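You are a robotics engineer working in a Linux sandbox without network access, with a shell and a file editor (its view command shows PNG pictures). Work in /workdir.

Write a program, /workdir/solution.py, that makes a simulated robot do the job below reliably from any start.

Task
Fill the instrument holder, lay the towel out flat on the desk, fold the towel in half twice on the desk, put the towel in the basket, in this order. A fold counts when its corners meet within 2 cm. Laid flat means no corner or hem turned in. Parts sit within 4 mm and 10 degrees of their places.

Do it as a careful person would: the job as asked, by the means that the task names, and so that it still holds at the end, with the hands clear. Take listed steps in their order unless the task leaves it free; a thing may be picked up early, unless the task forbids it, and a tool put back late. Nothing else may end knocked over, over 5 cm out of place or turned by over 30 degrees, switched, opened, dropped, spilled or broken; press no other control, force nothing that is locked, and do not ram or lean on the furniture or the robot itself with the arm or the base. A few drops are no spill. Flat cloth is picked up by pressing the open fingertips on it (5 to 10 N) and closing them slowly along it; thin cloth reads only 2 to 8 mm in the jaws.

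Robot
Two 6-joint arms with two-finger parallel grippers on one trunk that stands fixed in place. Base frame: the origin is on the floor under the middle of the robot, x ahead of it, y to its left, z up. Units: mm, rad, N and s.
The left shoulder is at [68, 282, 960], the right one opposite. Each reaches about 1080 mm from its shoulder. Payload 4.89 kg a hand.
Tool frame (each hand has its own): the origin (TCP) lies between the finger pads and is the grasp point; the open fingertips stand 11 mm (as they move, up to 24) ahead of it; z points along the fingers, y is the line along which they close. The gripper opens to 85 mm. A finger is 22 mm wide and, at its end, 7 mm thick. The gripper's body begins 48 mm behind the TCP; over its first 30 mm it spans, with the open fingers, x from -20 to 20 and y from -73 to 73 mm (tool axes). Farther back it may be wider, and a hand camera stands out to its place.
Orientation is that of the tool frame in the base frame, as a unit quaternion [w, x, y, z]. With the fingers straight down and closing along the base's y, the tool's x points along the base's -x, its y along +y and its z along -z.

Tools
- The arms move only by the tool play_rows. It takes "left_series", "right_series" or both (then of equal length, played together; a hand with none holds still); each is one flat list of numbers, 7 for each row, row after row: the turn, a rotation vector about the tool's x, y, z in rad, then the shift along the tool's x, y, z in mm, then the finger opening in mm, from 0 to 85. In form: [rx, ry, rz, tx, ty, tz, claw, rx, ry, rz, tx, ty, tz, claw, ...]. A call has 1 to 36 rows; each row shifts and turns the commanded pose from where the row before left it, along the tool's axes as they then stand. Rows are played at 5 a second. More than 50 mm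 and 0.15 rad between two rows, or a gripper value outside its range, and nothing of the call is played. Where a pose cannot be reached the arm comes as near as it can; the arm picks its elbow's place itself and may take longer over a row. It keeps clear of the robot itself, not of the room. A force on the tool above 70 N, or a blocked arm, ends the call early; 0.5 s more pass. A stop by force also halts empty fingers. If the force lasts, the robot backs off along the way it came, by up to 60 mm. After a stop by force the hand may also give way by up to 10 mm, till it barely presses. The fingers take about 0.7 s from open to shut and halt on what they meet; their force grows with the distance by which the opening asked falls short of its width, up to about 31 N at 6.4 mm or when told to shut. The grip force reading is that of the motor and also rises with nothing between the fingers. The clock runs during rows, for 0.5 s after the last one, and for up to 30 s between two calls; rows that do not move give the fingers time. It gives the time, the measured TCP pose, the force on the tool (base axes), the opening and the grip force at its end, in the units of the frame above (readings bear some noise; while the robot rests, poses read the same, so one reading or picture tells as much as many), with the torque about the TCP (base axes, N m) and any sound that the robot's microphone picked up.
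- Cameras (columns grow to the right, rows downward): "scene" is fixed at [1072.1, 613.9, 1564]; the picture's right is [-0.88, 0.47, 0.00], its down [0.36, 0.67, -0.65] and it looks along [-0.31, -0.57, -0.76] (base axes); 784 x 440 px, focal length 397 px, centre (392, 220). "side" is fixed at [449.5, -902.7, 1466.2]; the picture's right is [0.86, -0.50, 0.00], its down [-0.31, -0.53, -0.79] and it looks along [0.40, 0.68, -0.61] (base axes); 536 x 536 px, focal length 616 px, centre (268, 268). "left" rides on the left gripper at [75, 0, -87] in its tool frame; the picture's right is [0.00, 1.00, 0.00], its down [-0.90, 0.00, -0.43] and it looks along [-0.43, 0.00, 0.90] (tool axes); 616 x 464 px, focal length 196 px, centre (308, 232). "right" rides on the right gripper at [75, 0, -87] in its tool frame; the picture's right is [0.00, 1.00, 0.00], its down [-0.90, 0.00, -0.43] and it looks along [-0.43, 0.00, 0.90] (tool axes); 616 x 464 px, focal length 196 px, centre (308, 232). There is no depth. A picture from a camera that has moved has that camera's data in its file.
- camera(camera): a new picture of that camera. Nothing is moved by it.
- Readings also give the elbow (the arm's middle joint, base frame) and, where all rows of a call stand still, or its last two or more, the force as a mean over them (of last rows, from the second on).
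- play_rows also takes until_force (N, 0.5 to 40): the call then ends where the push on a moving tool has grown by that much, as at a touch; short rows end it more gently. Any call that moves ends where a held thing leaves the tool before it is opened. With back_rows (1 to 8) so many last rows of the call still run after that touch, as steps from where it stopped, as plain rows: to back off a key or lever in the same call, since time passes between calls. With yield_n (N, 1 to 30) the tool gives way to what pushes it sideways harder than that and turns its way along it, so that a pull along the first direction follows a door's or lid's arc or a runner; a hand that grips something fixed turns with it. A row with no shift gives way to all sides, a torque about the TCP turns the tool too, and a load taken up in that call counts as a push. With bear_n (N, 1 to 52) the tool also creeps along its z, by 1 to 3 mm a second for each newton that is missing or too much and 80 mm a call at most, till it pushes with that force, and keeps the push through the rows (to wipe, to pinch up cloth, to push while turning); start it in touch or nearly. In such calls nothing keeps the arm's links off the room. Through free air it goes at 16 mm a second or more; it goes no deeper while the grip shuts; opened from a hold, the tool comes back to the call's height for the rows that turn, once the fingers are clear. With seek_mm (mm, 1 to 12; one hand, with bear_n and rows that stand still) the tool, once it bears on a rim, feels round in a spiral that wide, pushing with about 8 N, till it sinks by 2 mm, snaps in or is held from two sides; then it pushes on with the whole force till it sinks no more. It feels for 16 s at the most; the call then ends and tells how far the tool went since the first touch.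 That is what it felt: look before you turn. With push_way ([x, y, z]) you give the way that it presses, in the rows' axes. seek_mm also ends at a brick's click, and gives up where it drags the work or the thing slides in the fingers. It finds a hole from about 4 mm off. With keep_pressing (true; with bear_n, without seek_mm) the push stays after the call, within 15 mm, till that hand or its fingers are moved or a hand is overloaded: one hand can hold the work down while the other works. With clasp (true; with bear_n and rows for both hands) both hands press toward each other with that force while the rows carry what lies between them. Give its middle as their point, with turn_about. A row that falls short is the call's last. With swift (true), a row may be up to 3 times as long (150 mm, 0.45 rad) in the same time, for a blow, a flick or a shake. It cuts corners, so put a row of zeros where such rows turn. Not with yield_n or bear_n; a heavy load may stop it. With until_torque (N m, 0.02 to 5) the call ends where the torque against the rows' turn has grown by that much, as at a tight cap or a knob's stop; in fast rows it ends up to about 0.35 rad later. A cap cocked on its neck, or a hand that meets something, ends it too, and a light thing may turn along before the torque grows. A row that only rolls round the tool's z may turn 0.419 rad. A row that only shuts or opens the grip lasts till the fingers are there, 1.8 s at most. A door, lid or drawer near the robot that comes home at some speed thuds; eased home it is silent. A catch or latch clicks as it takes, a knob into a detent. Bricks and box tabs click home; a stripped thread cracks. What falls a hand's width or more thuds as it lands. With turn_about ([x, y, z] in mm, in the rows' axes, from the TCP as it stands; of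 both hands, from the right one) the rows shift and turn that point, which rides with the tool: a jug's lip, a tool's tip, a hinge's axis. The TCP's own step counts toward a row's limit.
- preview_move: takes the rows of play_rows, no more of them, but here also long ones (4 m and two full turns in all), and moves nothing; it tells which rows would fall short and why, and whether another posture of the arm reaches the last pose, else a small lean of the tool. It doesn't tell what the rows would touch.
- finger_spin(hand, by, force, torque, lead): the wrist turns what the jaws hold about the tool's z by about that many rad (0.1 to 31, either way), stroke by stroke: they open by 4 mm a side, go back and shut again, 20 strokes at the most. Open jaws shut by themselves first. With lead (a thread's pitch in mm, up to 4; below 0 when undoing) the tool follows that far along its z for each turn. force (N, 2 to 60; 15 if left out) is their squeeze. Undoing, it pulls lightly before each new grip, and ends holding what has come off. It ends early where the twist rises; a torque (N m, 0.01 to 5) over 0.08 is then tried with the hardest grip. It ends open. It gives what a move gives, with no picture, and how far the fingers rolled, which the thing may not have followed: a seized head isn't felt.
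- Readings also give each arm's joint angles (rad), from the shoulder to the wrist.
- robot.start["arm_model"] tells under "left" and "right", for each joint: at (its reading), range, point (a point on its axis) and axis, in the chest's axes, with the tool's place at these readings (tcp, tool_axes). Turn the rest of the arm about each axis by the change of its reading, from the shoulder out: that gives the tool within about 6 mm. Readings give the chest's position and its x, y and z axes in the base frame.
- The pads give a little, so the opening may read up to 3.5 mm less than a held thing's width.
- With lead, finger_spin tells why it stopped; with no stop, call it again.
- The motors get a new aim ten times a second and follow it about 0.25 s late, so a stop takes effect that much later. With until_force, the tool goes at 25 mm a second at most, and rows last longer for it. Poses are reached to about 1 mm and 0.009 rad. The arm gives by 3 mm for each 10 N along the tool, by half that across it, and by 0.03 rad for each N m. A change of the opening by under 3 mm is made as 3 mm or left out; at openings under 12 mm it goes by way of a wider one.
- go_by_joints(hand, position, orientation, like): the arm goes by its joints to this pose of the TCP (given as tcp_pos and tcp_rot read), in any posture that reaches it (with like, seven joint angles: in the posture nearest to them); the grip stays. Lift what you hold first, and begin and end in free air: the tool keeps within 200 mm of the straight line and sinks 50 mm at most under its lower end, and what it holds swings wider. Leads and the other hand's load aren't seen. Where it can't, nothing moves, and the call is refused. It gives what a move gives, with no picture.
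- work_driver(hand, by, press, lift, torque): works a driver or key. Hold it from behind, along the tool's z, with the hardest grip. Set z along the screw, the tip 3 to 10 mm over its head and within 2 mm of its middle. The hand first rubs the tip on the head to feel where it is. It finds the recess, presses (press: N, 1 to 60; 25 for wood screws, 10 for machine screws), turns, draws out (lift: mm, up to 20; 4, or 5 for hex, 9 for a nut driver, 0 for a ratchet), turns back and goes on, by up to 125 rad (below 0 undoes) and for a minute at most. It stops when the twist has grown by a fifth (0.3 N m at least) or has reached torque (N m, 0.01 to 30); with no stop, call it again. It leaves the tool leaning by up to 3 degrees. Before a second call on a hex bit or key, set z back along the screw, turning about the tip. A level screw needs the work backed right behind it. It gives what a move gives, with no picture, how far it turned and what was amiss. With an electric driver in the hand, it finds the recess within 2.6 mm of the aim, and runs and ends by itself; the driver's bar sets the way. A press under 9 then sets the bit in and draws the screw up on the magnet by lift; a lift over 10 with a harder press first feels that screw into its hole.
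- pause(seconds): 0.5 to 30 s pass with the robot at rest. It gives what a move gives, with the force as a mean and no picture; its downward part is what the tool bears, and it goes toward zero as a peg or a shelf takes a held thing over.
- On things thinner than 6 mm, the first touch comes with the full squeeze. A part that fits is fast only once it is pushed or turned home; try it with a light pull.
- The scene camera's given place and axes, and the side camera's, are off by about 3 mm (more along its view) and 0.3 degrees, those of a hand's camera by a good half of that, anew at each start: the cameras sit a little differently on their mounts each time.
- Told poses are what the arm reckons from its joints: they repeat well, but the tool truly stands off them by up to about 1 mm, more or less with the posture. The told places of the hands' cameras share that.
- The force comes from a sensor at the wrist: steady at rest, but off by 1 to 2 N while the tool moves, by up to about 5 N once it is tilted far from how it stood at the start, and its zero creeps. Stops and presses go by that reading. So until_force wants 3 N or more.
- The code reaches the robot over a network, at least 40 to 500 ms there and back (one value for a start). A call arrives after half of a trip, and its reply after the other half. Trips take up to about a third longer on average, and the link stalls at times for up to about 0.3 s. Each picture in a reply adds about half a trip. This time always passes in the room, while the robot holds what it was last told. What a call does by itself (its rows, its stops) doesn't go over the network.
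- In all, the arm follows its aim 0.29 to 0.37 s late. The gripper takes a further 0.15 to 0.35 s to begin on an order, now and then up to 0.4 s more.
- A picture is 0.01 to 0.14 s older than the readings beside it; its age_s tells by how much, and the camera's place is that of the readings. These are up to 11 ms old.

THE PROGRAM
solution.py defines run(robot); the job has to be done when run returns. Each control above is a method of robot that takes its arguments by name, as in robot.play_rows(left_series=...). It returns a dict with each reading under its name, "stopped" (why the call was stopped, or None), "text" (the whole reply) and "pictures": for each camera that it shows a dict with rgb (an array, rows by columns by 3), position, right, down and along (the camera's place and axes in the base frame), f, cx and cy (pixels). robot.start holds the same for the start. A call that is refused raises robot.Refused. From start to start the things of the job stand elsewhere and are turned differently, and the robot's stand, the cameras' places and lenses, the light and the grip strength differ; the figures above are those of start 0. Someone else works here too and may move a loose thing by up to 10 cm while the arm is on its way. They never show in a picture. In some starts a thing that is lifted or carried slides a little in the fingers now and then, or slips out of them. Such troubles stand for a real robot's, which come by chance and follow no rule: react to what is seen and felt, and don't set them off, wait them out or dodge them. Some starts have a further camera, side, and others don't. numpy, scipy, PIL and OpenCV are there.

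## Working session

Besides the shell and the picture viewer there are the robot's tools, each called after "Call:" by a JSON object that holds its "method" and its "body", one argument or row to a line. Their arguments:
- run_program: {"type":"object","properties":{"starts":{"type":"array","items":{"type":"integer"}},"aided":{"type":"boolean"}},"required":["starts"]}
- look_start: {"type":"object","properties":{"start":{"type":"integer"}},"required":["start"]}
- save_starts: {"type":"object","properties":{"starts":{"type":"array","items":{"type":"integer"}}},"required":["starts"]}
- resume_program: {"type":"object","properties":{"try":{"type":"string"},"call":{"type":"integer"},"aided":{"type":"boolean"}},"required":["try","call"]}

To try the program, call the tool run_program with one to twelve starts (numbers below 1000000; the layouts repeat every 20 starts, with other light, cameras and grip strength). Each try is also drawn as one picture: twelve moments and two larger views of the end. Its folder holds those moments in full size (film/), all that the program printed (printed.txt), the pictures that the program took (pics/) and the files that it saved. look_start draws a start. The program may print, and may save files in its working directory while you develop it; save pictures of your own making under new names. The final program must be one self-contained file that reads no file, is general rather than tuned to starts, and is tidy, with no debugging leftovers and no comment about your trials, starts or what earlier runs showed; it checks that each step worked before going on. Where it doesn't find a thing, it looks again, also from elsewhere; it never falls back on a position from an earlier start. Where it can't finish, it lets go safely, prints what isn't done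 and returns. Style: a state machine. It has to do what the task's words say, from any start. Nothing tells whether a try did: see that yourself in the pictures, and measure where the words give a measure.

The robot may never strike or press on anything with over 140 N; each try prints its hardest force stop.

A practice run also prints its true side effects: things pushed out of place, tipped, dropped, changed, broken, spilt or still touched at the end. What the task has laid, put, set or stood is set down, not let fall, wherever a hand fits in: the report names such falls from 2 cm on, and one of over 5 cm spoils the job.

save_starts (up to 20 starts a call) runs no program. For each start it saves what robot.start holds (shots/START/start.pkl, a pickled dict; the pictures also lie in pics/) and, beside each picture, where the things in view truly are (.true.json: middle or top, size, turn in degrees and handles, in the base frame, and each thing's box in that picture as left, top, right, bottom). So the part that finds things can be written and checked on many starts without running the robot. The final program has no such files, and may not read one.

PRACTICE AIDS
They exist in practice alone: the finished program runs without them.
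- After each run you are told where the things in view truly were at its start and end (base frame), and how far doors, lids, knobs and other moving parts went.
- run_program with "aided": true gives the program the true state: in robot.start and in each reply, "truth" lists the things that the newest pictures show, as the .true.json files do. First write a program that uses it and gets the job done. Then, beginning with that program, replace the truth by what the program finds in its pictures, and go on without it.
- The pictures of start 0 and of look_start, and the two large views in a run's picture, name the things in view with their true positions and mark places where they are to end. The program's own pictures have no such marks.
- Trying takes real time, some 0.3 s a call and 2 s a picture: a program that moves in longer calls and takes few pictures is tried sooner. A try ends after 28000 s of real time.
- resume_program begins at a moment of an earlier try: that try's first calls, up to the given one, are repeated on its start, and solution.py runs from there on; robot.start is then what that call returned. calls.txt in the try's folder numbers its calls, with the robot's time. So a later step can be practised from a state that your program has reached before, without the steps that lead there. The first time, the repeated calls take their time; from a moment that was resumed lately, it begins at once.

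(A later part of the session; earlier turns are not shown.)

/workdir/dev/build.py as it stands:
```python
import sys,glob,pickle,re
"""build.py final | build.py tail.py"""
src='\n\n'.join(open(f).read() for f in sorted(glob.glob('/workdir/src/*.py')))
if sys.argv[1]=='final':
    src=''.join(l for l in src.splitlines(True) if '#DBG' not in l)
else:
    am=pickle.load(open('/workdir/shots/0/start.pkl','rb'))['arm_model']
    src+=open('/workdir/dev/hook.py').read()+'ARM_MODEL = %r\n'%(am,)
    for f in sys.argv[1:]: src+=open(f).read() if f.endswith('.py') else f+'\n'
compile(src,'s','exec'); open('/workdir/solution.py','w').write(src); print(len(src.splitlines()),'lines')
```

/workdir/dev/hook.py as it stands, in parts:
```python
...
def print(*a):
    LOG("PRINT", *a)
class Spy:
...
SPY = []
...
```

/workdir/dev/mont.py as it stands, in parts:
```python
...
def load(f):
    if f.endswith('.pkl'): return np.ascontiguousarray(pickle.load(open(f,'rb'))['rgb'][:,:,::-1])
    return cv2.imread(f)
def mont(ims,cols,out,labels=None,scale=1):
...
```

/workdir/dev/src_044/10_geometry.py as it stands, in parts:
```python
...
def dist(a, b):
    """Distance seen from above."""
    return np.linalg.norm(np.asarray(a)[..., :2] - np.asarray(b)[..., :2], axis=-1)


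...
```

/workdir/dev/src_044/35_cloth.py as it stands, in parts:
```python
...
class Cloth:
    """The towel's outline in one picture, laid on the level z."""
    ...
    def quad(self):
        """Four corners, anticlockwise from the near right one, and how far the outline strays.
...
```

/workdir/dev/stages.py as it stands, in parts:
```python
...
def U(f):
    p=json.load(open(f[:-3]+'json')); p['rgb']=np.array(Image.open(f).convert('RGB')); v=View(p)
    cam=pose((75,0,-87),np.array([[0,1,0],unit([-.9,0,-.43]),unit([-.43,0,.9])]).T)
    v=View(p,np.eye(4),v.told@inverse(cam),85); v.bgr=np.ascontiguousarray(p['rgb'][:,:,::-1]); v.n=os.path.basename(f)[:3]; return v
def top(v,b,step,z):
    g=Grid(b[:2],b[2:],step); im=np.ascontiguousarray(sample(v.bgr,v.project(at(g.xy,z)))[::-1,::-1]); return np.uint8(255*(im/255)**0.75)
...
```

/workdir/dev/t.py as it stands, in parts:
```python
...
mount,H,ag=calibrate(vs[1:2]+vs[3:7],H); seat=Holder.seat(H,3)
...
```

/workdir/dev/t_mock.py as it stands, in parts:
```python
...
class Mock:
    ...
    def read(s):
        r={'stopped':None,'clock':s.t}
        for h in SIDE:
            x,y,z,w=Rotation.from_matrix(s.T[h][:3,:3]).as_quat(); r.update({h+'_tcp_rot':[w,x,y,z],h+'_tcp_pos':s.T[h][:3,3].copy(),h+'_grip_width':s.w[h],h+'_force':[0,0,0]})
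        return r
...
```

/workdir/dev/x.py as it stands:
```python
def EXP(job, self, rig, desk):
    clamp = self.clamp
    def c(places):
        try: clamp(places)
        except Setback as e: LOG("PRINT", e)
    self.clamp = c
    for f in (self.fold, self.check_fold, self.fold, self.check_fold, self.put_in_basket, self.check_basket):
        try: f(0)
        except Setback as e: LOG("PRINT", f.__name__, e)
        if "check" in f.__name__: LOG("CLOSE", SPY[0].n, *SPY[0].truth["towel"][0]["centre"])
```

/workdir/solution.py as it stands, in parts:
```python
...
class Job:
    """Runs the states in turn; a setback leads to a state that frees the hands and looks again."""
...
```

View /workdir/v/a.png

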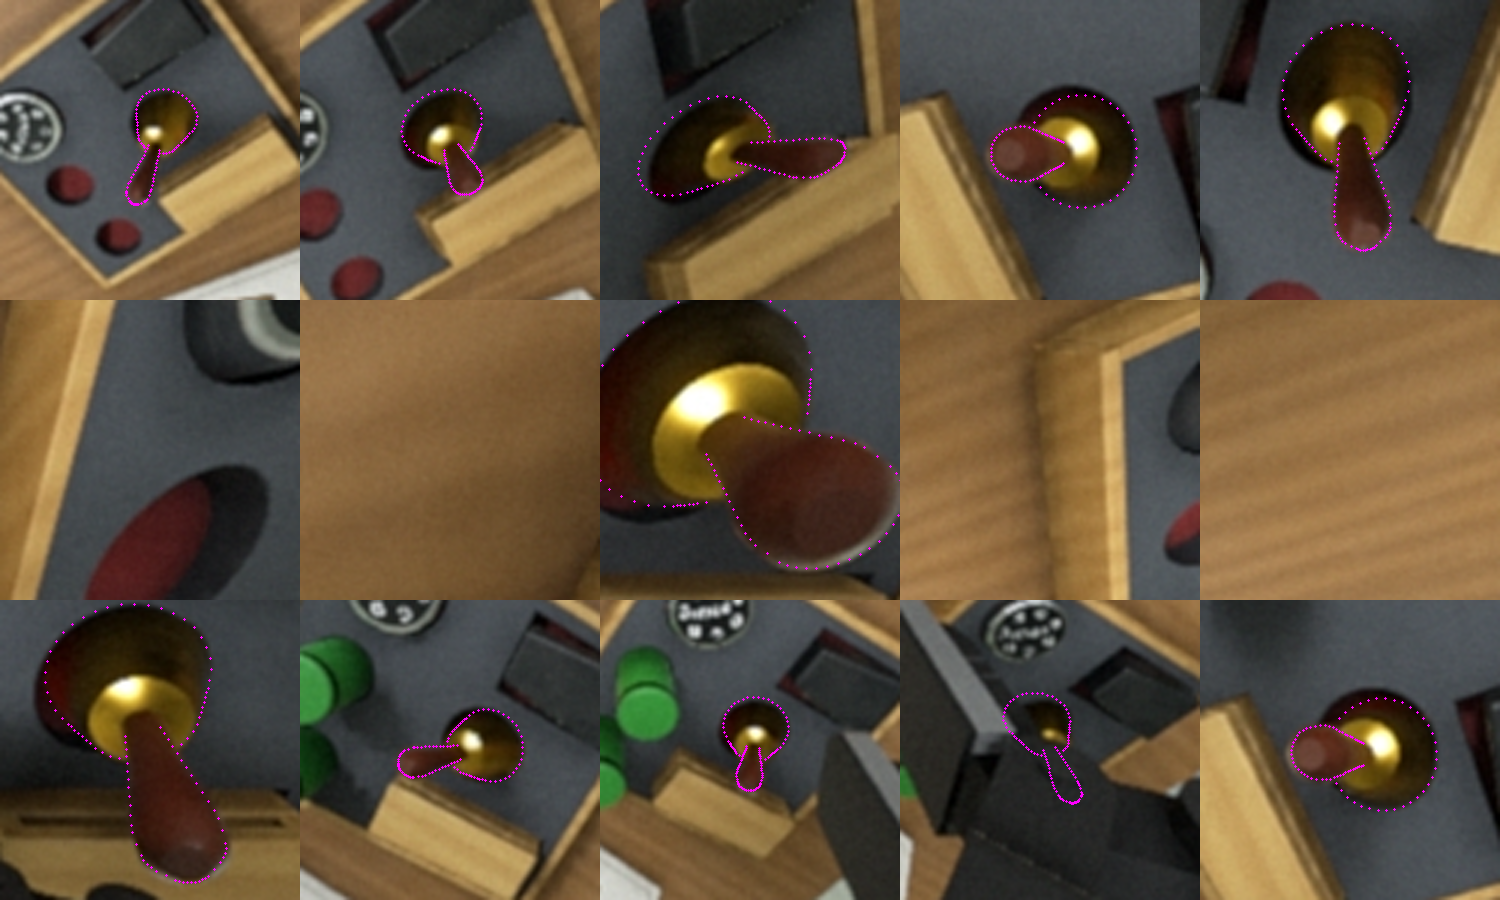

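```bash
cd /workdir/dev; python3 - <<'E'
import sys; exec(open('/workdir/dev/t.py').read())
open('/workdir/dev/x.py','w').write('''
def run(robot):
    SPY.append(Spy(robot)); job = Job(SPY[0]); state = "survey"
    job.states["review"] = (lambda n: "done", "done", 1)
    try:
        if robot.start["clock"] > 5:
            job.rig.mount["left"], job.desk.holder, job.desk.edge, job.desk.filled, state = np.array(%r), np.array(%r), 592.0, {0, 1, 2}, "check holder"
            job.holder.felt = {0, 1, 2}
        job.run(state)
    except Exception: print(traceback.format_exc()[-700:])
'''%(mount.tolist(),H.tolist()))
E
python3 build.py x.py; sed -n 80,98p ../runs/044_start249/calls.txt | cut -c1-150
```

```text
2051 lines
80 210.6 s camera
81 212.3 s play_rows
82 214.7 s play_rows
83 216.5 s play_rows
84 222.9 s play_rows
85 223.4 s camera
86 225.4 s play_rows
87 228.1 s play_rows
88 230.3 s play_rows
89 232.1 s play_rows
90 235.0 s play_rows
91 237.8 s play_rows
92 239.7 s play_rows
93 241.9 s play_rows
94 243.6 s play_rows
95 246.6 s play_rows
96 247.1 s camera
97 250.4 s play_rows
98 250.9 s camera
```

Call:
{"method": "resume_program", "body": {
  "try": "044_start249",
  "call": 94,
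  "aided": true
}}

```text
start 249: the program ran to its end; ended at 437 s after 79 calls; force stops 0; side effects: none; picture: runs/045_start249/film.png
truly, at the start (base frame, mm): instrument holder middle [893.0, 347.0, 751.0], turned -87.0 degrees; tone block middle [674.0, 417.0, 758.0], turned -163.0 degrees; cowbell middle [738.0, 328.0, 755.0], turned -95.0 degrees; pitch pipe middle [656.0, 127.0, 752.0], turned -58.0 degrees; hand bell middle [763.0, 134.0, 786.0], turned -127.0 degrees; tube shaker middle [681.0, -30.0, 775.0], turned -99.0 degrees; tube shaker middle [934.0, 51.0, 775.0], turned 54.0 degrees; towel middle [867.0, -138.0, 764.0], its own corners [[922.0, -160.0, 743.0], [985.0, -66.0, 754.0], [875.0, -47.0, 747.0], [715.0, -222.0, 779.0]], 23% lying open; desk top [940.0, -100.0, 740.0], turned -90.0 degrees; basket top [790.0, -470.0, 744.0], turned -90.0 degrees; basket middle [790.0, -470.0, 760.0], turned -90.0 degrees
truly, at the end (base frame, mm): instrument holder middle [893.0, 347.0, 751.0], turned -87.0 degrees; tone block middle [954.0, 390.0, 764.0], turned -87.0 degrees; cowbell middle [830.0, 398.0, 761.0], turned -87.0 degrees; pitch pipe middle [837.0, 287.0, 758.0], turned -41.0 degrees; hand bell middle [896.0, 372.0, 792.0], turned -25.0 degrees; tube shaker middle [901.0, 280.0, 781.0], turned -66.0 degrees; tube shaker middle [963.0, 284.0, 781.0], turned 72.0 degrees; towel middle [867.0, -138.0, 764.0], its own corners [[922.0, -160.0, 743.0], [985.0, -66.0, 754.0], [875.0, -47.0, 747.0], [715.0, -222.0, 779.0]], 23% lying open; desk top [940.0, -100.0, 740.0], turned -90.0 degrees; basket top [790.0, -470.0, 744.0], turned -90.0 degrees; leaflet middle [1139.0, 201.0, 873.0], turned -98.0 degrees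; basket middle [790.0, -470.0, 760.0], turned -90.0 degrees
```

```bash
cd /workdir/dev; grep -v "^  #" ../runs/045_start249/log.txt | grep -v "^option\|^holder" | cut -c1-170 | head -24; python3 build.py final; awk 'length>110' ../solution.py | head; python3 t_mock.py 2>&1 | tail -5; cp ../solution.py solution_046.py; rm -rf src_046; cp -r ../src src_046
```

```text
STATE check holder 0 243.6
seated tone block colour 1.0 agree 0.69 raised 1.56 true [-0.9 -0.7  0.5  0.1  0. ]
seated cowbell colour 1.0 agree 0.74 raised 0.67 true [ 2.3 -1.3  0.   0.1  0. ]
seated pitch pipe colour 1.0 agree 0.85 raised 0.1 true [2.3 0.5 0.  0.  0. ]
seated hand bell colour 1.0 agree 0.48 raised 5.14 true [ 1.5  8.2 -5.   0.  19. ]
seated tube shaker colour 0.3 agree 0.41 raised 1.76 true [ 28.8 233.3   6.    0.    0. ]
seated tube shaker colour 0.3 agree 0.4 raised 2.01 true [-32.7 230.    6.    0.    0. ]
STATE pick part 0 265.4
plan tube shaker 10.51 lean 8.59 36 60
refit tube shaker [-0.9  0.1] 0.91 err [-0.1 -1.5  0.   0.   0. ]
refit tube shaker [-0.4 -0.4] 0.87 err [-0.5 -1.9  0.   0.   0. ]
STATE place part 0 286.8
in hand tube shaker [-0.3 -0.  -0.5  0. ] 0.69 foot [-0.5 -0.  -0.2] err [0.4 0.4 0.6 0.  0. ] [0.5 0.4 0.9 0.  0. ]
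insert tube shaker (0, 0) 0.35 [-1.2  0.4  2.5]
STATE pick part 1 302.2
plan tube shaker 11.96 lean 0.08 36 60
refit tube shaker [-1.5 -0.5] 0.92 err [-0.7 -1.6  0.   0.   0. ]
refit tube shaker [-0.5  0.2] 0.9 err [-1.2 -1.5  0.   0.   0. ]
STATE place part 1 318.2
in hand tube shaker [-0.3 -0.   0.   0. ] 0.56 foot [ 0.   0.  -0.3] err [ 0.1 -0.5 -0.6  0.   0. ] [ 0.1 -0.5 -0.3  0.   0. ]
insert tube shaker (0, 0) 0.4 [-0.5  0.7  0.2]
STATE pick part 2 335.1
STATE check holder 1 335.1
seated tone block colour 1.0 agree 0.65 raised 1.86 true [-0.5 -0.4  0.5  0.1  0. ]
1911 lines
Gave up at 'x'. Not done: fill the holder; lay the towel flat and fold it twice; put the towel in the basket; check it all once more.
give up -> None 26 s lean [0.2 0.2] roll [1.76 1.67] near 74
recover towel -> set towel down 6 s lean [0.   0.04] roll [1.76 1.35] near 386
set towel down -> find basket 6 s lean [0.   0.04] roll [1.76 1.35] near 386
home 7.200000000000002
```

```bash
cd /workdir/dev; grep -v "^  #" ../runs/045_start249/log.txt | grep -v "^holder" | cut -c1-170 | sed -n '25,80p'
```

```text
STATE check holder 1 335.1
seated tone block colour 1.0 agree 0.65 raised 1.86 true [-0.5 -0.4  0.5  0.1  0. ]
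seated cowbell colour 1.0 agree 0.65 raised 3.77 true [ 2.7 -1.   0.   0.1  0. ]
seated pitch pipe colour 1.0 agree 0.83 raised -0.15 true [2.6 0.9 0.  0.  0. ]
seated hand bell colour 1.0 agree 0.5 raised 5.51 true [ 1.9  9.5 -5.   0.  19. ]
seated tube shaker colour 1.0 agree 0.74 raised -0.72 true [0.2 0.6 0.  0.  0. ]
seated tube shaker colour 1.0 agree 0.74 raised -0.31 true [0.6 1.3 0.  0.  0. ]
proud 3 -5.81 room 25.0
option hand bell 0.72 [893.8 360.7 796.7] [-0.2 -1.5  0.2  0.  19. ]
option hand bell 0.72 [893.8 360.6 797.6] [-0.2 -1.5  1.   0.  19. ]
option hand bell 0.5 [895.  371.5 800.6] [ 1.   9.4  4.1  0.  19. ]
option hand bell 0.49 [893.9 371.7 803.1] [-0.1  9.7  6.6  0.  19. ]
option hand bell 0.48 [901.9 362.5 796.5] [ 8.   0.4 -0.   0.  19. ]
option hand bell 0.46 [896.1 382.7 797.1] [ 2.1 20.9  0.5  0.  19. ]
STATE pick part 3 366.8
plan hand bell 11.04 lean 0.08 15 39
refit hand bell [-1.2  0.8] 0.81 err [-1.1 -0.7  0.1  0.  19. ]
refit hand bell [-1.2  0.3] 0.91 err [-1.9 -0.3  0.3  0.  19. ]
STATE place part 2 385.4
in hand hand bell [ 1.8  0.  -0.1  2.2] 0.57 foot [-0.1 -2.7  1.7] err [-1.6 -0.3  4.4  0.   1. ] [-1.5 -1.2  2.7  0.   1. ]
insert hand bell (0, 0) 15.55 [0.2 0.3 0.5]
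in hand hand bell [ 4.3 -0.1 -0.2  0.1] 0.61 foot [-0.2  2.4  2.6] err [-1.3 -2.   2.6  0.   3. ] [-1.2 -1.1  0.1  0.   3. ]
insert hand bell (0, 0) 0.32 [-0.4  0.2  0.3]
proud 3 0.69 room 25.0
STATE pick part 4 414.1
STATE check holder 2 414.1
seated tone block colour 1.0 agree 0.67 raised 1.49 true [-0.7 -0.5  0.5  0.1  0. ]
seated cowbell colour 1.0 agree 0.69 raised 1.78 true [ 2.5 -1.1  0.   0.1  0. ]
seated pitch pipe colour 1.0 agree 0.82 raised -1.11 true [2.4 0.8 0.  0.  0. ]
seated hand bell colour 1.0 agree 0.74 raised 0.81 true [-0.3 -0.6  0.   0.   0. ]
seated tube shaker colour 1.0 agree 0.77 raised -0.66 true [-0.   0.6  0.   0.   0. ]
seated tube shaker colour 1.0 agree 0.76 raised 0.11 true [0.5 1.2 0.  0.  0. ]
STATE review 0 436.3
PRINT Done: the holder is filled and the folded towel lies in the basket.
```

Call:
{"method": "run_program", "body": {
  "starts": [260,261,262,263,264,265,266,267,268,269,270,271]
}}

```text
start 260: the program ran to its end; ended at 867 s after 360 calls; force stops 0; side effects: none; picture: runs/046_start260/film.png
truly, at the start (base frame, mm): instrument holder middle [930.0, 225.0, 751.0], turned 172.0 degrees; tone block middle [628.0, 214.0, 758.0], turned -99.0 degrees; cowbell middle [707.0, 308.0, 755.0], turned -95.0 degrees; pitch pipe middle [725.0, 195.0, 752.0], turned 58.0 degrees; hand bell middle [730.0, 91.0, 786.0], turned 91.0 degrees; tube shaker middle [863.0, 63.0, 775.0], turned 53.0 degrees; tube shaker middle [701.0, -33.0, 775.0], turned -143.0 degrees; towel middle [820.0, -117.0, 762.0], its own corners [[878.0, -129.0, 743.0], [927.0, -27.0, 747.0], [822.0, -31.0, 746.0], [679.0, -220.0, 743.0]], 23% lying open; basket top [790.0, -470.0, 744.0], turned -90.0 degrees; basket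 middle [790.0, -470.0, 760.0], turned -90.0 degrees
truly, at the end (base frame, mm): instrument holder middle [930.0, 225.0, 751.0], turned 172.0 degrees; tone block middle [960.0, 159.0, 764.0], turned 172.0 degrees; cowbell middle [990.0, 276.0, 761.0], turned 172.0 degrees; pitch pipe middle [881.0, 290.0, 758.0], turned 80.0 degrees; hand bell middle [954.0, 218.0, 792.0], turned -138.0 degrees; tube shaker middle [856.0, 169.0, 781.0], turned 58.0 degrees; tube shaker middle [863.0, 231.0, 781.0], turned -65.0 degrees; towel middle [796.0, -463.0, 756.0], its own corners [[678.0, -407.0, 747.0], [682.0, -408.0, 773.0], [679.0, -403.0, 761.0], [681.0, -400.0, 752.0]], 27% lying open; desk top [940.0, -100.0, 740.0], turned -90.0 degrees; basket top [790.0, -470.0, 744.0], turned -90.0 degrees; basket middle [790.0, -470.0, 760.0], turned -90.0 degrees
place part: a move ended early: stopped in row 9 (left hand): the held thing left the tool; the commanded pose is now the measured one
check flat: the towel does not lie flat
Done: the holder is filled and the folded towel lies in the basket.

start 261: the program ran to its end; ended at 949 s after 366 calls; force stops 0; side effects: none; picture: runs/046_start261/film.png
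truly, at the start (base frame, mm): instrument holder middle [903.0, 259.0, 751.0], turned -82.0 degrees; tone block middle [662.0, 372.0, 758.0], turned -89.0 degrees; cowbell middle [740.0, 400.0, 755.0], turned 86.0 degrees; pitch pipe middle [710.0, 158.0, 752.0], turned -119.0 degrees; hand bell middle [786.0, -9.0, 786.0], turned 29.0 degrees; tube shaker middle [749.0, 314.0, 775.0], turned 97.0 degrees; tube shaker middle [624.0, 52.0, 775.0], turned -138.0 degrees; towel middle [778.0, -102.0, 763.0], its own corners [[838.0, -114.0, 743.0], [882.0, -15.0, 754.0], [761.0, -6.0, 762.0], [628.0, -220.0, 751.0]], 23% lying open; desk top [940.0, -100.0, 740.0], turned -90.0 degrees; basket top [790.0, -470.0, 744.0], turned -90.0 degrees
truly, at the end (base frame, mm): instrument holder middle [903.0, 259.0, 751.0], turned -82.0 degrees; tone block middle [959.0, 307.0, 764.0], turned 98.0 degrees; cowbell middle [836.0, 304.0, 761.0], turned -82.0 degrees; pitch pipe middle [853.0, 196.0, 758.0], turned -110.0 degrees; hand bell middle [903.0, 285.0, 792.0], turned 38.0 degrees; tube shaker middle [978.0, 202.0, 781.0], turned 90.0 degrees; tube shaker middle [916.0, 194.0, 781.0], turned -131.0 degrees; towel middle [792.0, -471.0, 756.0], its own corners [[681.0, -403.0, 762.0], [683.0, -400.0, 754.0], [678.0, -407.0, 747.0], [682.0, -408.0, 769.0]], 26% lying open; desk top [940.0, -100.0, 740.0], turned -90.0 degrees; basket top [790.0, -470.0, 744.0], turned -90.0 degrees; basket middle [790.0, -470.0, 760.0], turned -90.0 degrees
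check flat: the towel does not lie flat
Done: the holder is filled and the folded towel lies in the basket.

start 262: the program ran to its end; ended at 697 s after 270 calls; force stops 0; side effects: none; picture: runs/046_start262/film.png
truly, at the start (base frame, mm): instrument holder middle [890.0, 189.0, 751.0], turned -85.0 degrees; tone block middle [707.0, 405.0, 758.0], turned 105.0 degrees; cowbell middle [736.0, 293.0, 755.0], turned -86.0 degrees; pitch pipe middle [707.0, 209.0, 752.0], turned -89.0 degrees; hand bell middle [672.0, 116.0, 786.0], turned -66.0 degrees; tube shaker middle [643.0, -18.0, 775.0], turned 133.0 degrees; tube shaker middle [640.0, 188.0, 775.0], turned -72.0 degrees; towel middle [822.0, -140.0, 763.0], its own corners [[884.0, -141.0, 743.0], [906.0, -32.0, 747.0], [804.0, -53.0, 747.0], [694.0, -279.0, 747.0]], 24% lying open; desk top [940.0, -100.0, 740.0], turned -90.0 degrees; basket top [790.0, -470.0, 744.0], turned -90.0 degrees; basket middle [790.0, -470.0, 760.0], turned -90.0 degrees
truly, at the end (base frame, mm): instrument holder middle [890.0, 189.0, 751.0], turned -85.0 degrees; tone block middle [949.0, 235.0, 764.0], turned 95.0 degrees; cowbell middle [826.0, 238.0, 761.0], turned -86.0 degrees; pitch pipe middle [836.0, 128.0, 758.0], turned -99.0 degrees; hand bell middle [890.0, 213.0, 792.0], turned -60.0 degrees; tube shaker middle [900.0, 124.0, 781.0], turned 153.0 degrees; tube shaker middle [962.0, 129.0, 781.0], turned -67.0 degrees; towel middle [798.0, -465.0, 756.0], its own corners [[685.0, -404.0, 752.0], [684.0, -402.0, 761.0], [685.0, -405.0, 769.0], [680.0, -410.0, 747.0]], 26% lying open; desk top [940.0, -100.0, 740.0], turned -90.0 degrees; basket top [790.0, -470.0,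 744.0], turned -90.0 degrees; basket middle [790.0, -470.0, 760.0], turned -90.0 degrees
Done: the holder is filled and the folded towel lies in the basket.

start 263: the program ran to its end; ended at 1157 s after 476 calls; force stops 0; side effects: none; picture: runs/046_start263/film.png
truly, at the start (base frame, mm): instrument holder middle [925.0, 287.0, 751.0], turned -86.0 degrees; tone block middle [659.0, 267.0, 758.0], turned -108.0 degrees; cowbell middle [753.0, 386.0, 755.0], turned 134.0 degrees; pitch pipe middle [862.0, 100.0, 752.0], turned 142.0 degrees; hand bell middle [643.0, -83.0, 786.0], turned 28.0 degrees; tube shaker middle [661.0, 166.0, 775.0], turned 170.0 degrees; tube shaker middle [649.0, 78.0, 775.0], turned -165.0 degrees; towel middle [803.0, -157.0, 762.0], its own corners [[861.0, -175.0, 743.0], [916.0, -76.0, 749.0], [807.0, -72.0, 748.0], [652.0, -268.0, 755.0]], 23% lying open; desk top [940.0, -100.0, 740.0], turned -90.0 degrees; basket top [790.0, -470.0, 744.0], turned -90.0 degrees; basket middle [790.0, -470.0, 760.0], turned -90.0 degrees
truly, at the end (base frame, mm): instrument holder middle [925.0, 287.0, 751.0], turned -86.0 degrees; tone block middle [984.0, 332.0, 764.0], turned -86.0 degrees; cowbell middle [861.0, 338.0, 761.0], turned -87.0 degrees; pitch pipe middle [869.0, 227.0, 758.0], turned 144.0 degrees; hand bell middle [927.0, 313.0, 792.0], turned 64.0 degrees; tube shaker middle [995.0, 226.0, 781.0], turned 177.0 degrees; tube shaker middle [934.0, 221.0, 781.0], turned -162.0 degrees; towel middle [825.0, -94.0, 743.0], its own corners [[1055.0, 52.0, 748.0], [1054.0, -239.0, 749.0], [596.0, -242.0, 743.0], [598.0, 57.0, 743.0]], 100% lying open; desk top [940.0, -100.0, 740.0],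 turned -90.0 degrees; basket top [790.0, -470.0, 744.0], turned -90.0 degrees
pick part: the fingers met something on the way to the tone block
place part: a move ended early: stopped in row 15 (left hand): the held thing left the tool; the commanded pose is now the measured one
Gave up at 'turn over'. Not done: lay the towel flat and fold it twice; put the towel in the basket; check it all once more.

start 264: the program ran to its end; ended at 879 s after 391 calls; force stops 0; side effects: none; picture: runs/046_start264/film.png
truly, at the start (base frame, mm): instrument holder middle [907.0, 286.0, 751.0], turned -176.0 degrees; tone block middle [641.0, 316.0, 758.0], turned 58.0 degrees; cowbell middle [686.0, 427.0, 755.0], turned -21.0 degrees; pitch pipe middle [668.0, 10.0, 752.0], turned -129.0 degrees; hand bell middle [743.0, 310.0, 786.0], turned 60.0 degrees; tube shaker middle [665.0, 190.0, 775.0], turned -69.0 degrees; tube shaker middle [808.0, 81.0, 775.0], turned 58.0 degrees; towel middle [830.0, -46.0, 763.0], its own corners [[890.0, -51.0, 743.0], [927.0, 52.0, 748.0], [817.0, 44.0, 748.0], [684.0, -167.0, 747.0]], 23% lying open; basket top [790.0, -420.0, 744.0], turned -90.0 degrees
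truly, at the end (base frame, mm): instrument holder middle [907.0, 286.0, 751.0], turned -176.0 degrees; tone block middle [951.0, 227.0, 764.0], turned 4.0 degrees; cowbell middle [957.0, 349.0, 761.0], turned -176.0 degrees; pitch pipe middle [846.0, 341.0, 758.0], turned -95.0 degrees; hand bell middle [932.0, 285.0, 792.0], turned 64.0 degrees; tube shaker middle [842.0, 277.0, 781.0], turned -110.0 degrees; tube shaker middle [846.0, 215.0, 781.0], turned 62.0 degrees; towel middle [795.0, -417.0, 756.0], its own corners [[683.0, -350.0, 752.0], [682.0, -348.0, 761.0], [679.0, -362.0, 765.0], [682.0, -353.0, 747.0]], 27% lying open; desk top [940.0, -50.0, 740.0], turned -90.0 degrees; basket top [790.0, -420.0, 744.0], turned -90.0 degrees; basket middle [790.0, -420.0, 760.0], turned -90.0 degrees
check flat: the towel does not lie flat
check flat: the towel does not lie flat
Done: the holder is filled and the folded towel lies in the basket.

start 265: the program ran to its end; ended at 1121 s after 457 calls; force stops 0; side effects: none; picture: runs/046_start265/film.png
truly, at the start (base frame, mm): instrument holder middle [911.0, 121.0, 751.0], turned -168.0 degrees; tone block middle [703.0, 413.0, 758.0], turned -99.0 degrees; cowbell middle [912.0, 375.0, 755.0], turned -4.0 degrees; pitch pipe middle [709.0, 20.0, 752.0], turned 80.0 degrees; hand bell middle [973.0, 298.0, 786.0], turned 164.0 degrees; tube shaker middle [662.0, 182.0, 775.0], turned 10.0 degrees; tube shaker middle [728.0, 156.0, 775.0], turned 31.0 degrees; towel middle [796.0, -204.0, 763.0], its own corners [[859.0, -196.0, 743.0], [865.0, -87.0, 748.0], [770.0, -117.0, 748.0], [682.0, -359.0, 748.0]], 24% lying open; desk top [940.0, -100.0, 740.0], turned -90.0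 degrees; basket top [790.0, -470.0, 744.0], turned -90.0 degrees; basket middle [790.0, -470.0, 760.0], turned -90.0 degrees
truly, at the end (base frame, mm): instrument holder middle [911.0, 121.0, 751.0], turned -168.0 degrees; tone block middle [963.0, 69.0, 764.0], turned -168.0 degrees; cowbell middle [952.0, 190.0, 761.0], turned -168.0 degrees; pitch pipe middle [842.0, 167.0, 758.0], turned 94.0 degrees; hand bell middle [936.0, 123.0, 792.0], turned 161.0 degrees; tube shaker middle [847.0, 104.0, 781.0], turned -23.0 degrees; tube shaker middle [860.0, 44.0, 781.0], turned 28.0 degrees; towel middle [798.0, -464.0, 756.0], its own corners [[683.0, -403.0, 761.0], [685.0, -397.0, 754.0], [682.0, -405.0, 747.0], [684.0, -406.0, 767.0]], 27% lying open; desk top [940.0, -100.0, 740.0], turned -90.0 degrees; basket top [790.0, -470.0, 744.0], turned -90.0 degrees; basket middle [790.0, -470.0, 760.0], turned -90.0 degrees
check flat: the towel does not lie flat
check flat: the towel does not lie flat
Done: the holder is filled and the folded towel lies in the basket.

start 266: the program ran to its end; ended at 822 s after 340 calls; force stops 0; side effects: none; picture: runs/046_start266/film.png
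truly, at the start (base frame, mm): instrument holder middle [908.0, 352.0, 751.0], turned 17.0 degrees; tone block middle [703.0, 457.0, 758.0], turned -16.0 degrees; cowbell middle [732.0, 333.0, 755.0], turned -97.0 degrees; pitch pipe middle [852.0, 105.0, 752.0], turned 155.0 degrees; hand bell middle [734.0, 156.0, 786.0], turned 105.0 degrees; tube shaker middle [647.0, 198.0, 775.0], turned 69.0 degrees; tube shaker middle [664.0, 104.0, 775.0], turned 94.0 degrees; towel middle [769.0, -125.0, 764.0], its own corners [[826.0, -143.0, 743.0], [880.0, -45.0, 749.0], [773.0, -32.0, 746.0], [612.0, -228.0, 757.0]], 24% lying open; desk top [940.0, -50.0, 740.0], turned -90.0 degrees; basket top [790.0, -420.0, 744.0], turned -90.0 degrees
truly, at the end (base frame, mm): instrument holder middle [908.0, 352.0, 751.0], turned 17.0 degrees; tone block middle [851.0, 400.0, 764.0], turned 17.0 degrees; cowbell middle [874.0, 279.0, 761.0], turned 17.0 degrees; pitch pipe middle [979.0, 314.0, 758.0], turned -82.0 degrees; hand bell middle [882.0, 348.0, 792.0], turned 119.0 degrees; tube shaker middle [951.0, 434.0, 781.0], turned 85.0 degrees; tube shaker middle [971.0, 376.0, 781.0], turned 66.0 degrees; towel middle [786.0, -418.0, 756.0], its own corners [[674.0, -358.0, 766.0], [674.0, -349.0, 747.0], [677.0, -344.0, 752.0], [676.0, -351.0, 762.0]], 26% lying open; desk top [940.0, -50.0, 740.0], turned -90.0 degrees; basket top [790.0, -420.0, 744.0], turned -90.0 degrees; basket middle [790.0, -420.0, 760.0], turned -90.0 degrees
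pick part: the tone block is not where it was
Done: the holder is filled and the folded towel lies in the basket.

start 267: the program ran to its end; ended at 793 s after 359 calls; force stops 0; side effects: none; picture: runs/046_start267/film.png
truly, at the start (base frame, mm): instrument holder middle [917.0, 154.0, 751.0], turned 101.0 degrees; tone block middle [822.0, 385.0, 758.0], turned -103.0 degrees; cowbell middle [723.0, 271.0, 755.0], turned -91.0 degrees; pitch pipe middle [732.0, 470.0, 752.0], turned 60.0 degrees; hand bell middle [647.0, 171.0, 786.0], turned 178.0 degrees; tube shaker middle [683.0, -22.0, 775.0], turned -113.0 degrees; tube shaker middle [782.0, -11.0, 775.0], turned -102.0 degrees; towel middle [818.0, -188.0, 763.0], its own corners [[870.0, -219.0, 743.0], [944.0, -136.0, 746.0], [847.0, -103.0, 746.0], [655.0, -239.0, 782.0]], 23% lying open; desk top [940.0, -100.0, 740.0], turned -90.0 degrees; basket top [790.0, -470.0, 744.0], turned -90.0 degrees; basket middle [790.0, -470.0, 760.0], turned -90.0 degrees
truly, at the end (base frame, mm): instrument holder middle [917.0, 154.0, 751.0], turned 101.0 degrees; tone block middle [862.0, 103.0, 764.0], turned 100.0 degrees; cowbell middle [984.0, 111.0, 761.0], turned 101.0 degrees; pitch pipe middle [964.0, 218.0, 758.0], turned 146.0 degrees; hand bell middle [917.0, 128.0, 792.0], turned -169.0 degrees; tube shaker middle [900.0, 217.0, 781.0], turned -88.0 degrees; tube shaker middle [840.0, 206.0, 781.0], turned -90.0 degrees; towel middle [794.0, -468.0, 756.0], its own corners [[680.0, -405.0, 752.0], [680.0, -402.0, 763.0], [680.0, -410.0, 768.0], [678.0, -409.0, 747.0]], 26% lying open; desk top [940.0, -100.0, 740.0], turned -90.0 degrees; basket top [790.0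, -470.0, 744.0], turned -90.0 degrees; basket middle [790.0, -470.0, 760.0], turned -90.0 degrees
place part: a move ended early: stopped in row 10 (left hand): the held thing left the tool; the commanded pose is now the measured one
place part: a move ended early: stopped in row 10 (left hand): the held thing left the tool; the commanded pose is now the measured one
check flat: the towel does not lie flat
Done: the holder is filled and the folded towel lies in the basket.

start 268: the program ran to its end; ended at 699 s after 302 calls; force stops 0; side effects: none; picture: runs/046_start268/film.png
truly, at the start (base frame, mm): instrument holder middle [918.0, 191.0, 751.0], turned 110.0 degrees; tone block middle [645.0, 302.0, 758.0], turned 86.0 degrees; cowbell middle [817.0, 432.0, 755.0], turned -76.0 degrees; pitch pipe middle [711.0, 159.0, 752.0], turned 148.0 degrees; hand bell middle [695.0, -45.0, 786.0], turned -36.0 degrees; tube shaker middle [727.0, 285.0, 775.0], turned 65.0 degrees; tube shaker middle [721.0, 60.0, 775.0], turned -136.0 degrees; towel middle [833.0, -147.0, 764.0], its own corners [[897.0, -139.0, 743.0], [902.0, -29.0, 748.0], [796.0, -63.0, 743.0], [720.0, -301.0, 748.0]], 24% lying open; desk top [940.0, -100.0, 740.0], turned -90.0 degrees; basket top [790.0, -470.0, 744.0], turned -90.0 degrees; basket middle [790.0, -470.0, 760.0], turned -90.0 degrees
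truly, at the end (base frame, mm): instrument holder middle [918.0, 191.0, 751.0], turned 110.0 degrees; tone block middle [875.0, 131.0, 764.0], turned 110.0 degrees; cowbell middle [992.0, 160.0, 761.0], turned 110.0 degrees; pitch pipe middle [952.0, 264.0, 758.0], turned -176.0 degrees; hand bell middle [924.0, 166.0, 792.0], turned -16.0 degrees; tube shaker middle [833.0, 230.0, 781.0], turned 54.0 degrees; tube shaker middle [892.0, 252.0, 781.0], turned -130.0 degrees; towel middle [792.0, -468.0, 755.0], its own corners [[681.0, -400.0, 753.0], [679.0, -402.0, 761.0], [678.0, -418.0, 765.0], [679.0, -400.0, 747.0]], 27% lying open; desk top [940.0, -100.0, 740.0], turned -90.0 degrees; basket top [790.0, -470.0, 744.0], turned -90.0 degrees; basket middle [790.0, -470.0, 760.0], turned -90.0 degrees
Done: the holder is filled and the folded towel lies in the basket.

start 269: the program ran to its end; ended at 873 s after 370 calls; force stops 0; side effects: none; picture: runs/046_start269/film.png
truly, at the start (base frame, mm): instrument holder middle [893.0, 347.0, 751.0], turned -87.0 degrees; tone block middle [674.0, 417.0, 758.0], turned -163.0 degrees; cowbell middle [738.0, 328.0, 755.0], turned -95.0 degrees; pitch pipe middle [656.0, 127.0, 752.0], turned -58.0 degrees; hand bell middle [763.0, 134.0, 786.0], turned -127.0 degrees; tube shaker middle [681.0, -30.0, 775.0], turned -99.0 degrees; tube shaker middle [934.0, 51.0, 775.0], turned 54.0 degrees; towel middle [867.0, -138.0, 764.0], its own corners [[922.0, -160.0, 743.0], [985.0, -66.0, 754.0], [875.0, -47.0, 747.0], [715.0, -222.0, 779.0]], 23% lying open; desk top [940.0, -100.0, 740.0], turned -90.0 degrees; basket top [790.0, -470.0, 744.0], turned -90.0 degrees
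truly, at the end (base frame, mm): instrument holder middle [893.0, 347.0, 751.0], turned -87.0 degrees; tone block middle [953.0, 390.0, 764.0], turned -87.0 degrees; cowbell middle [831.0, 398.0, 761.0], turned -87.0 degrees; pitch pipe middle [838.0, 288.0, 758.0], turned -41.0 degrees; hand bell middle [895.0, 373.0, 792.0], turned -109.0 degrees; tube shaker middle [900.0, 280.0, 781.0], turned -66.0 degrees; tube shaker middle [962.0, 284.0, 781.0], turned 73.0 degrees; towel middle [796.0, -470.0, 756.0], its own corners [[688.0, -401.0, 747.0], [679.0, -414.0, 768.0], [685.0, -402.0, 760.0], [691.0, -398.0, 754.0]], 26% lying open; desk top [940.0, -100.0, 740.0], turned -90.0 degrees; basket top [790.0, -470.0, 744.0], turned -90.0 degrees; basket middle [790.0, -470.0, 760.0], turned -90.0 degrees
Done: the holder is filled and the folded towel lies in the basket.

start 270: the program ran to its end; ended at 888 s after 328 calls; force stops 0; side effects: none; picture: runs/046_start270/film.png
truly, at the start (base frame, mm): instrument holder middle [919.0, 296.0, 751.0], turned 0.0 degrees; tone block middle [654.0, 326.0, 758.0], turned -88.0 degrees; cowbell middle [746.0, 462.0, 755.0], turned -171.0 degrees; pitch pipe middle [747.0, 148.0, 752.0], turned -108.0 degrees; hand bell middle [874.0, 78.0, 786.0], turned 58.0 degrees; tube shaker middle [671.0, 184.0, 775.0], turned 18.0 degrees; tube shaker middle [644.0, 83.0, 775.0], turned -31.0 degrees; towel middle [855.0, -108.0, 764.0], its own corners [[917.0, -99.0, 743.0], [919.0, 10.0, 746.0], [822.0, -23.0, 745.0], [752.0, -265.0, 747.0]], 24% lying open; basket top [790.0, -420.0, 744.0], turned -90.0 degrees
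truly, at the end (base frame, mm): instrument holder middle [919.0, 296.0, 751.0], turned 0.0 degrees; tone block middle [878.0, 359.0, 764.0], turned 180.0 degrees; cowbell middle [864.0, 238.0, 761.0], turned 0.0 degrees; pitch pipe middle [973.0, 237.0, 758.0], turned -97.0 degrees; hand bell middle [893.0, 299.0, 792.0], turned 73.0 degrees; tube shaker middle [986.0, 362.0, 781.0], turned 152.0 degrees; tube shaker middle [985.0, 300.0, 781.0], turned 28.0 degrees; towel middle [792.0, -416.0, 756.0], its own corners [[676.0, -359.0, 759.0], [678.0, -350.0, 754.0], [675.0, -356.0, 747.0], [675.0, -363.0, 766.0]], 27% lying open; desk top [940.0, -50.0, 740.0], turned -90.0 degrees; basket top [790.0, -420.0, 744.0], turned -90.0 degrees; basket middle [790.0, -420.0, 760.0], turned -90.0 degrees
check flat: the towel does not lie flat
Done: the holder is filled and the folded towel lies in the basket.

start 271: the program ran to its end; ended at 719 s after 311 calls; force stops 0; side effects: none; picture: runs/046_start271/film.png
truly, at the start (base frame, mm): instrument holder middle [940.0, 231.0, 751.0], turned 2.0 degrees; tone block middle [644.0, 315.0, 758.0], turned -86.0 degrees; cowbell middle [713.0, 53.0, 755.0], turned 87.0 degrees; pitch pipe middle [700.0, 160.0, 752.0], turned 95.0 degrees; hand bell middle [906.0, 37.0, 786.0], turned -89.0 degrees; tube shaker middle [716.0, -41.0, 775.0], turned 178.0 degrees; tube shaker middle [717.0, 289.0, 775.0], turned -73.0 degrees; towel middle [789.0, -197.0, 764.0], its own corners [[845.0, -212.0, 743.0], [902.0, -115.0, 754.0], [779.0, -109.0, 753.0], [634.0, -289.0, 744.0]], 22% lying open; desk top [940.0, -100.0, 740.0], turned -90.0 degrees; basket top [790.0, -470.0, 744.0], turned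 -90.0 degrees; basket middle [790.0, -470.0, 760.0], turned -90.0 degrees
truly, at the end (base frame, mm): instrument holder middle [940.0, 231.0, 751.0], turned 2.0 degrees; tone block middle [896.0, 292.0, 764.0], turned 3.0 degrees; cowbell middle [887.0, 170.0, 761.0], turned 2.0 degrees; pitch pipe middle [997.0, 175.0, 758.0], turned 97.0 degrees; hand bell middle [914.0, 233.0, 792.0], turned -71.0 degrees; tube shaker middle [1007.0, 238.0, 781.0], turned 151.0 degrees; tube shaker middle [1004.0, 299.0, 781.0], turned -86.0 degrees; towel middle [797.0, -471.0, 756.0], its own corners [[686.0, -403.0, 760.0], [689.0, -405.0, 754.0], [680.0, -413.0, 747.0], [686.0, -407.0, 766.0]], 26% lying open; desk top [940.0, -100.0, 740.0], turned -90.0 degrees; basket top [790.0, -470.0, 744.0], turned -90.0 degrees; basket middle [790.0, -470.0, 760.0], turned -90.0 degrees
pick part: the tube shaker is not where it was
Done: the holder is filled and the folded towel lies in the basket.
```

```bash
cd /workdir/dev; cat > fl.py <<'E'
__name__='x'; exec(open('/workdir/dev/stages.py').read())
num=lambda f:int(os.path.basename(f).split('_')[0])
ims=[];lab=[]
for d in sys.argv[1:]:
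  for f in sorted((f for f in glob.glob(d+'/pics/*right.png') if num(f)),key=num):
    p=json.load(open(f[:-3]+'json'))['position']
    if not(p[0]>700 and p[2]>1080): continue
    v=U(f)
    try: c=Cloth(v,744)
    except Setback: continue
    if c.area<.5*450*298: continue
    q,m,s=c.quad(); short=np.array(2*(450,298))-dist(q,np.roll(q,-1,0))
    print(d[-3:],num(f),'minx %.0f'%q[:,0].min(),'short',short.round(),'missing',m.round(),'stray %.0f'%s,'%.2f'%(c.area/450/298))
    im=top(v,(560,p[1]+45-200,1110,p[1]+45+200),1.5,744); ims.append(im); lab.append(d[-3:]+' %d'%num(f))
mont(ims[:24],6,'/workdir/v/a.png',lab)
E
python3 fl.py ../runs/046_start263
```

```text
263 252 minx 632 short [34.  8. 23. -3.] missing [2. 4. 2. 3.] stray 9 0.92
263 274 minx 574 short [-11.  -6.  -4.  -3.] missing [5. 2. 3. 2.] stray 7 1.02
263 282 minx 588 short [-16.  -4. -13.  -3.] missing [1. 2. 3. 2.] stray 10 1.04
263 289 minx 596 short [-18.  -3. -15.  -3.] missing [1. 2. 2. 1.] stray 6 1.04
263 312 minx 584 short [-1. -5.  2. -3.] missing [1. 3. 2. 4.] stray 15 1.02
263 319 minx 588 short [-15.  -3. -14.  -3.] missing [1. 3. 2. 3.] stray 10 1.04
263 327 minx 597 short [-17.  -1. -16.  -3.] missing [1. 3. 3. 3.] stray 6 1.04
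263 349 minx 577 short [-10.  -5.   1.  -4.] missing [4. 2. 4. 3.] stray 9 1.02
263 356 minx 587 short [-15.  -3. -14.  -4.] missing [2. 2. 3. 2.] stray 9 1.04
263 364 minx 595 short [-17.  -3. -15.  -4.] missing [1. 1. 4. 1.] stray 8 1.04
263 386 minx 580 short [ -8.  -6. -11.  -4.] missing [2. 3. 2. 5.] stray 10 1.04
263 393 minx 588 short [-15.  -3. -15.  -3.] missing [1. 4. 3. 2.] stray 10 1.04
263 400 minx 595 short [-17.  -1. -15.  -4.] missing [2. 4. 3. 2.] stray 7 1.04
263 430 minx 576 short [-11.  -5.   1.  -5.] missing [5. 1. 3. 3.] stray 7 1.01
263 437 minx 587 short [-17.  -3. -14.  -5.] missing [2. 2. 3. 3.] stray 9 1.04
263 444 minx 595 short [-18.  -1. -16.  -4.] missing [2. 1. 3. 1.] stray 7 1.04
263 466 minx 582 short [-3. -4. -0. -3.] missing [2. 3. 3. 3.] stray 13 1.02
263 474 minx 588 short [-15.  -2. -15.  -3.] missing [1. 3. 3. 3.] stray 10 1.04
263 481 minx 596 short [-16.  -1. -16.  -4.] missing [2. 3. 4. 2.] stray 6 1.04
263 510 minx 574 short [-12.  -3.   2.  -4.] missing [6. 1. 4. 3.] stray 6 1.01
263 517 minx 587 short [-17.  -2. -13.  -4.] missing [1. 1. 3. 2.] stray 9 1.04
263 524 minx 595 short [-18.  -0. -16.  -4.] missing [2. 1. 3. 2.] stray 7 1.04
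```

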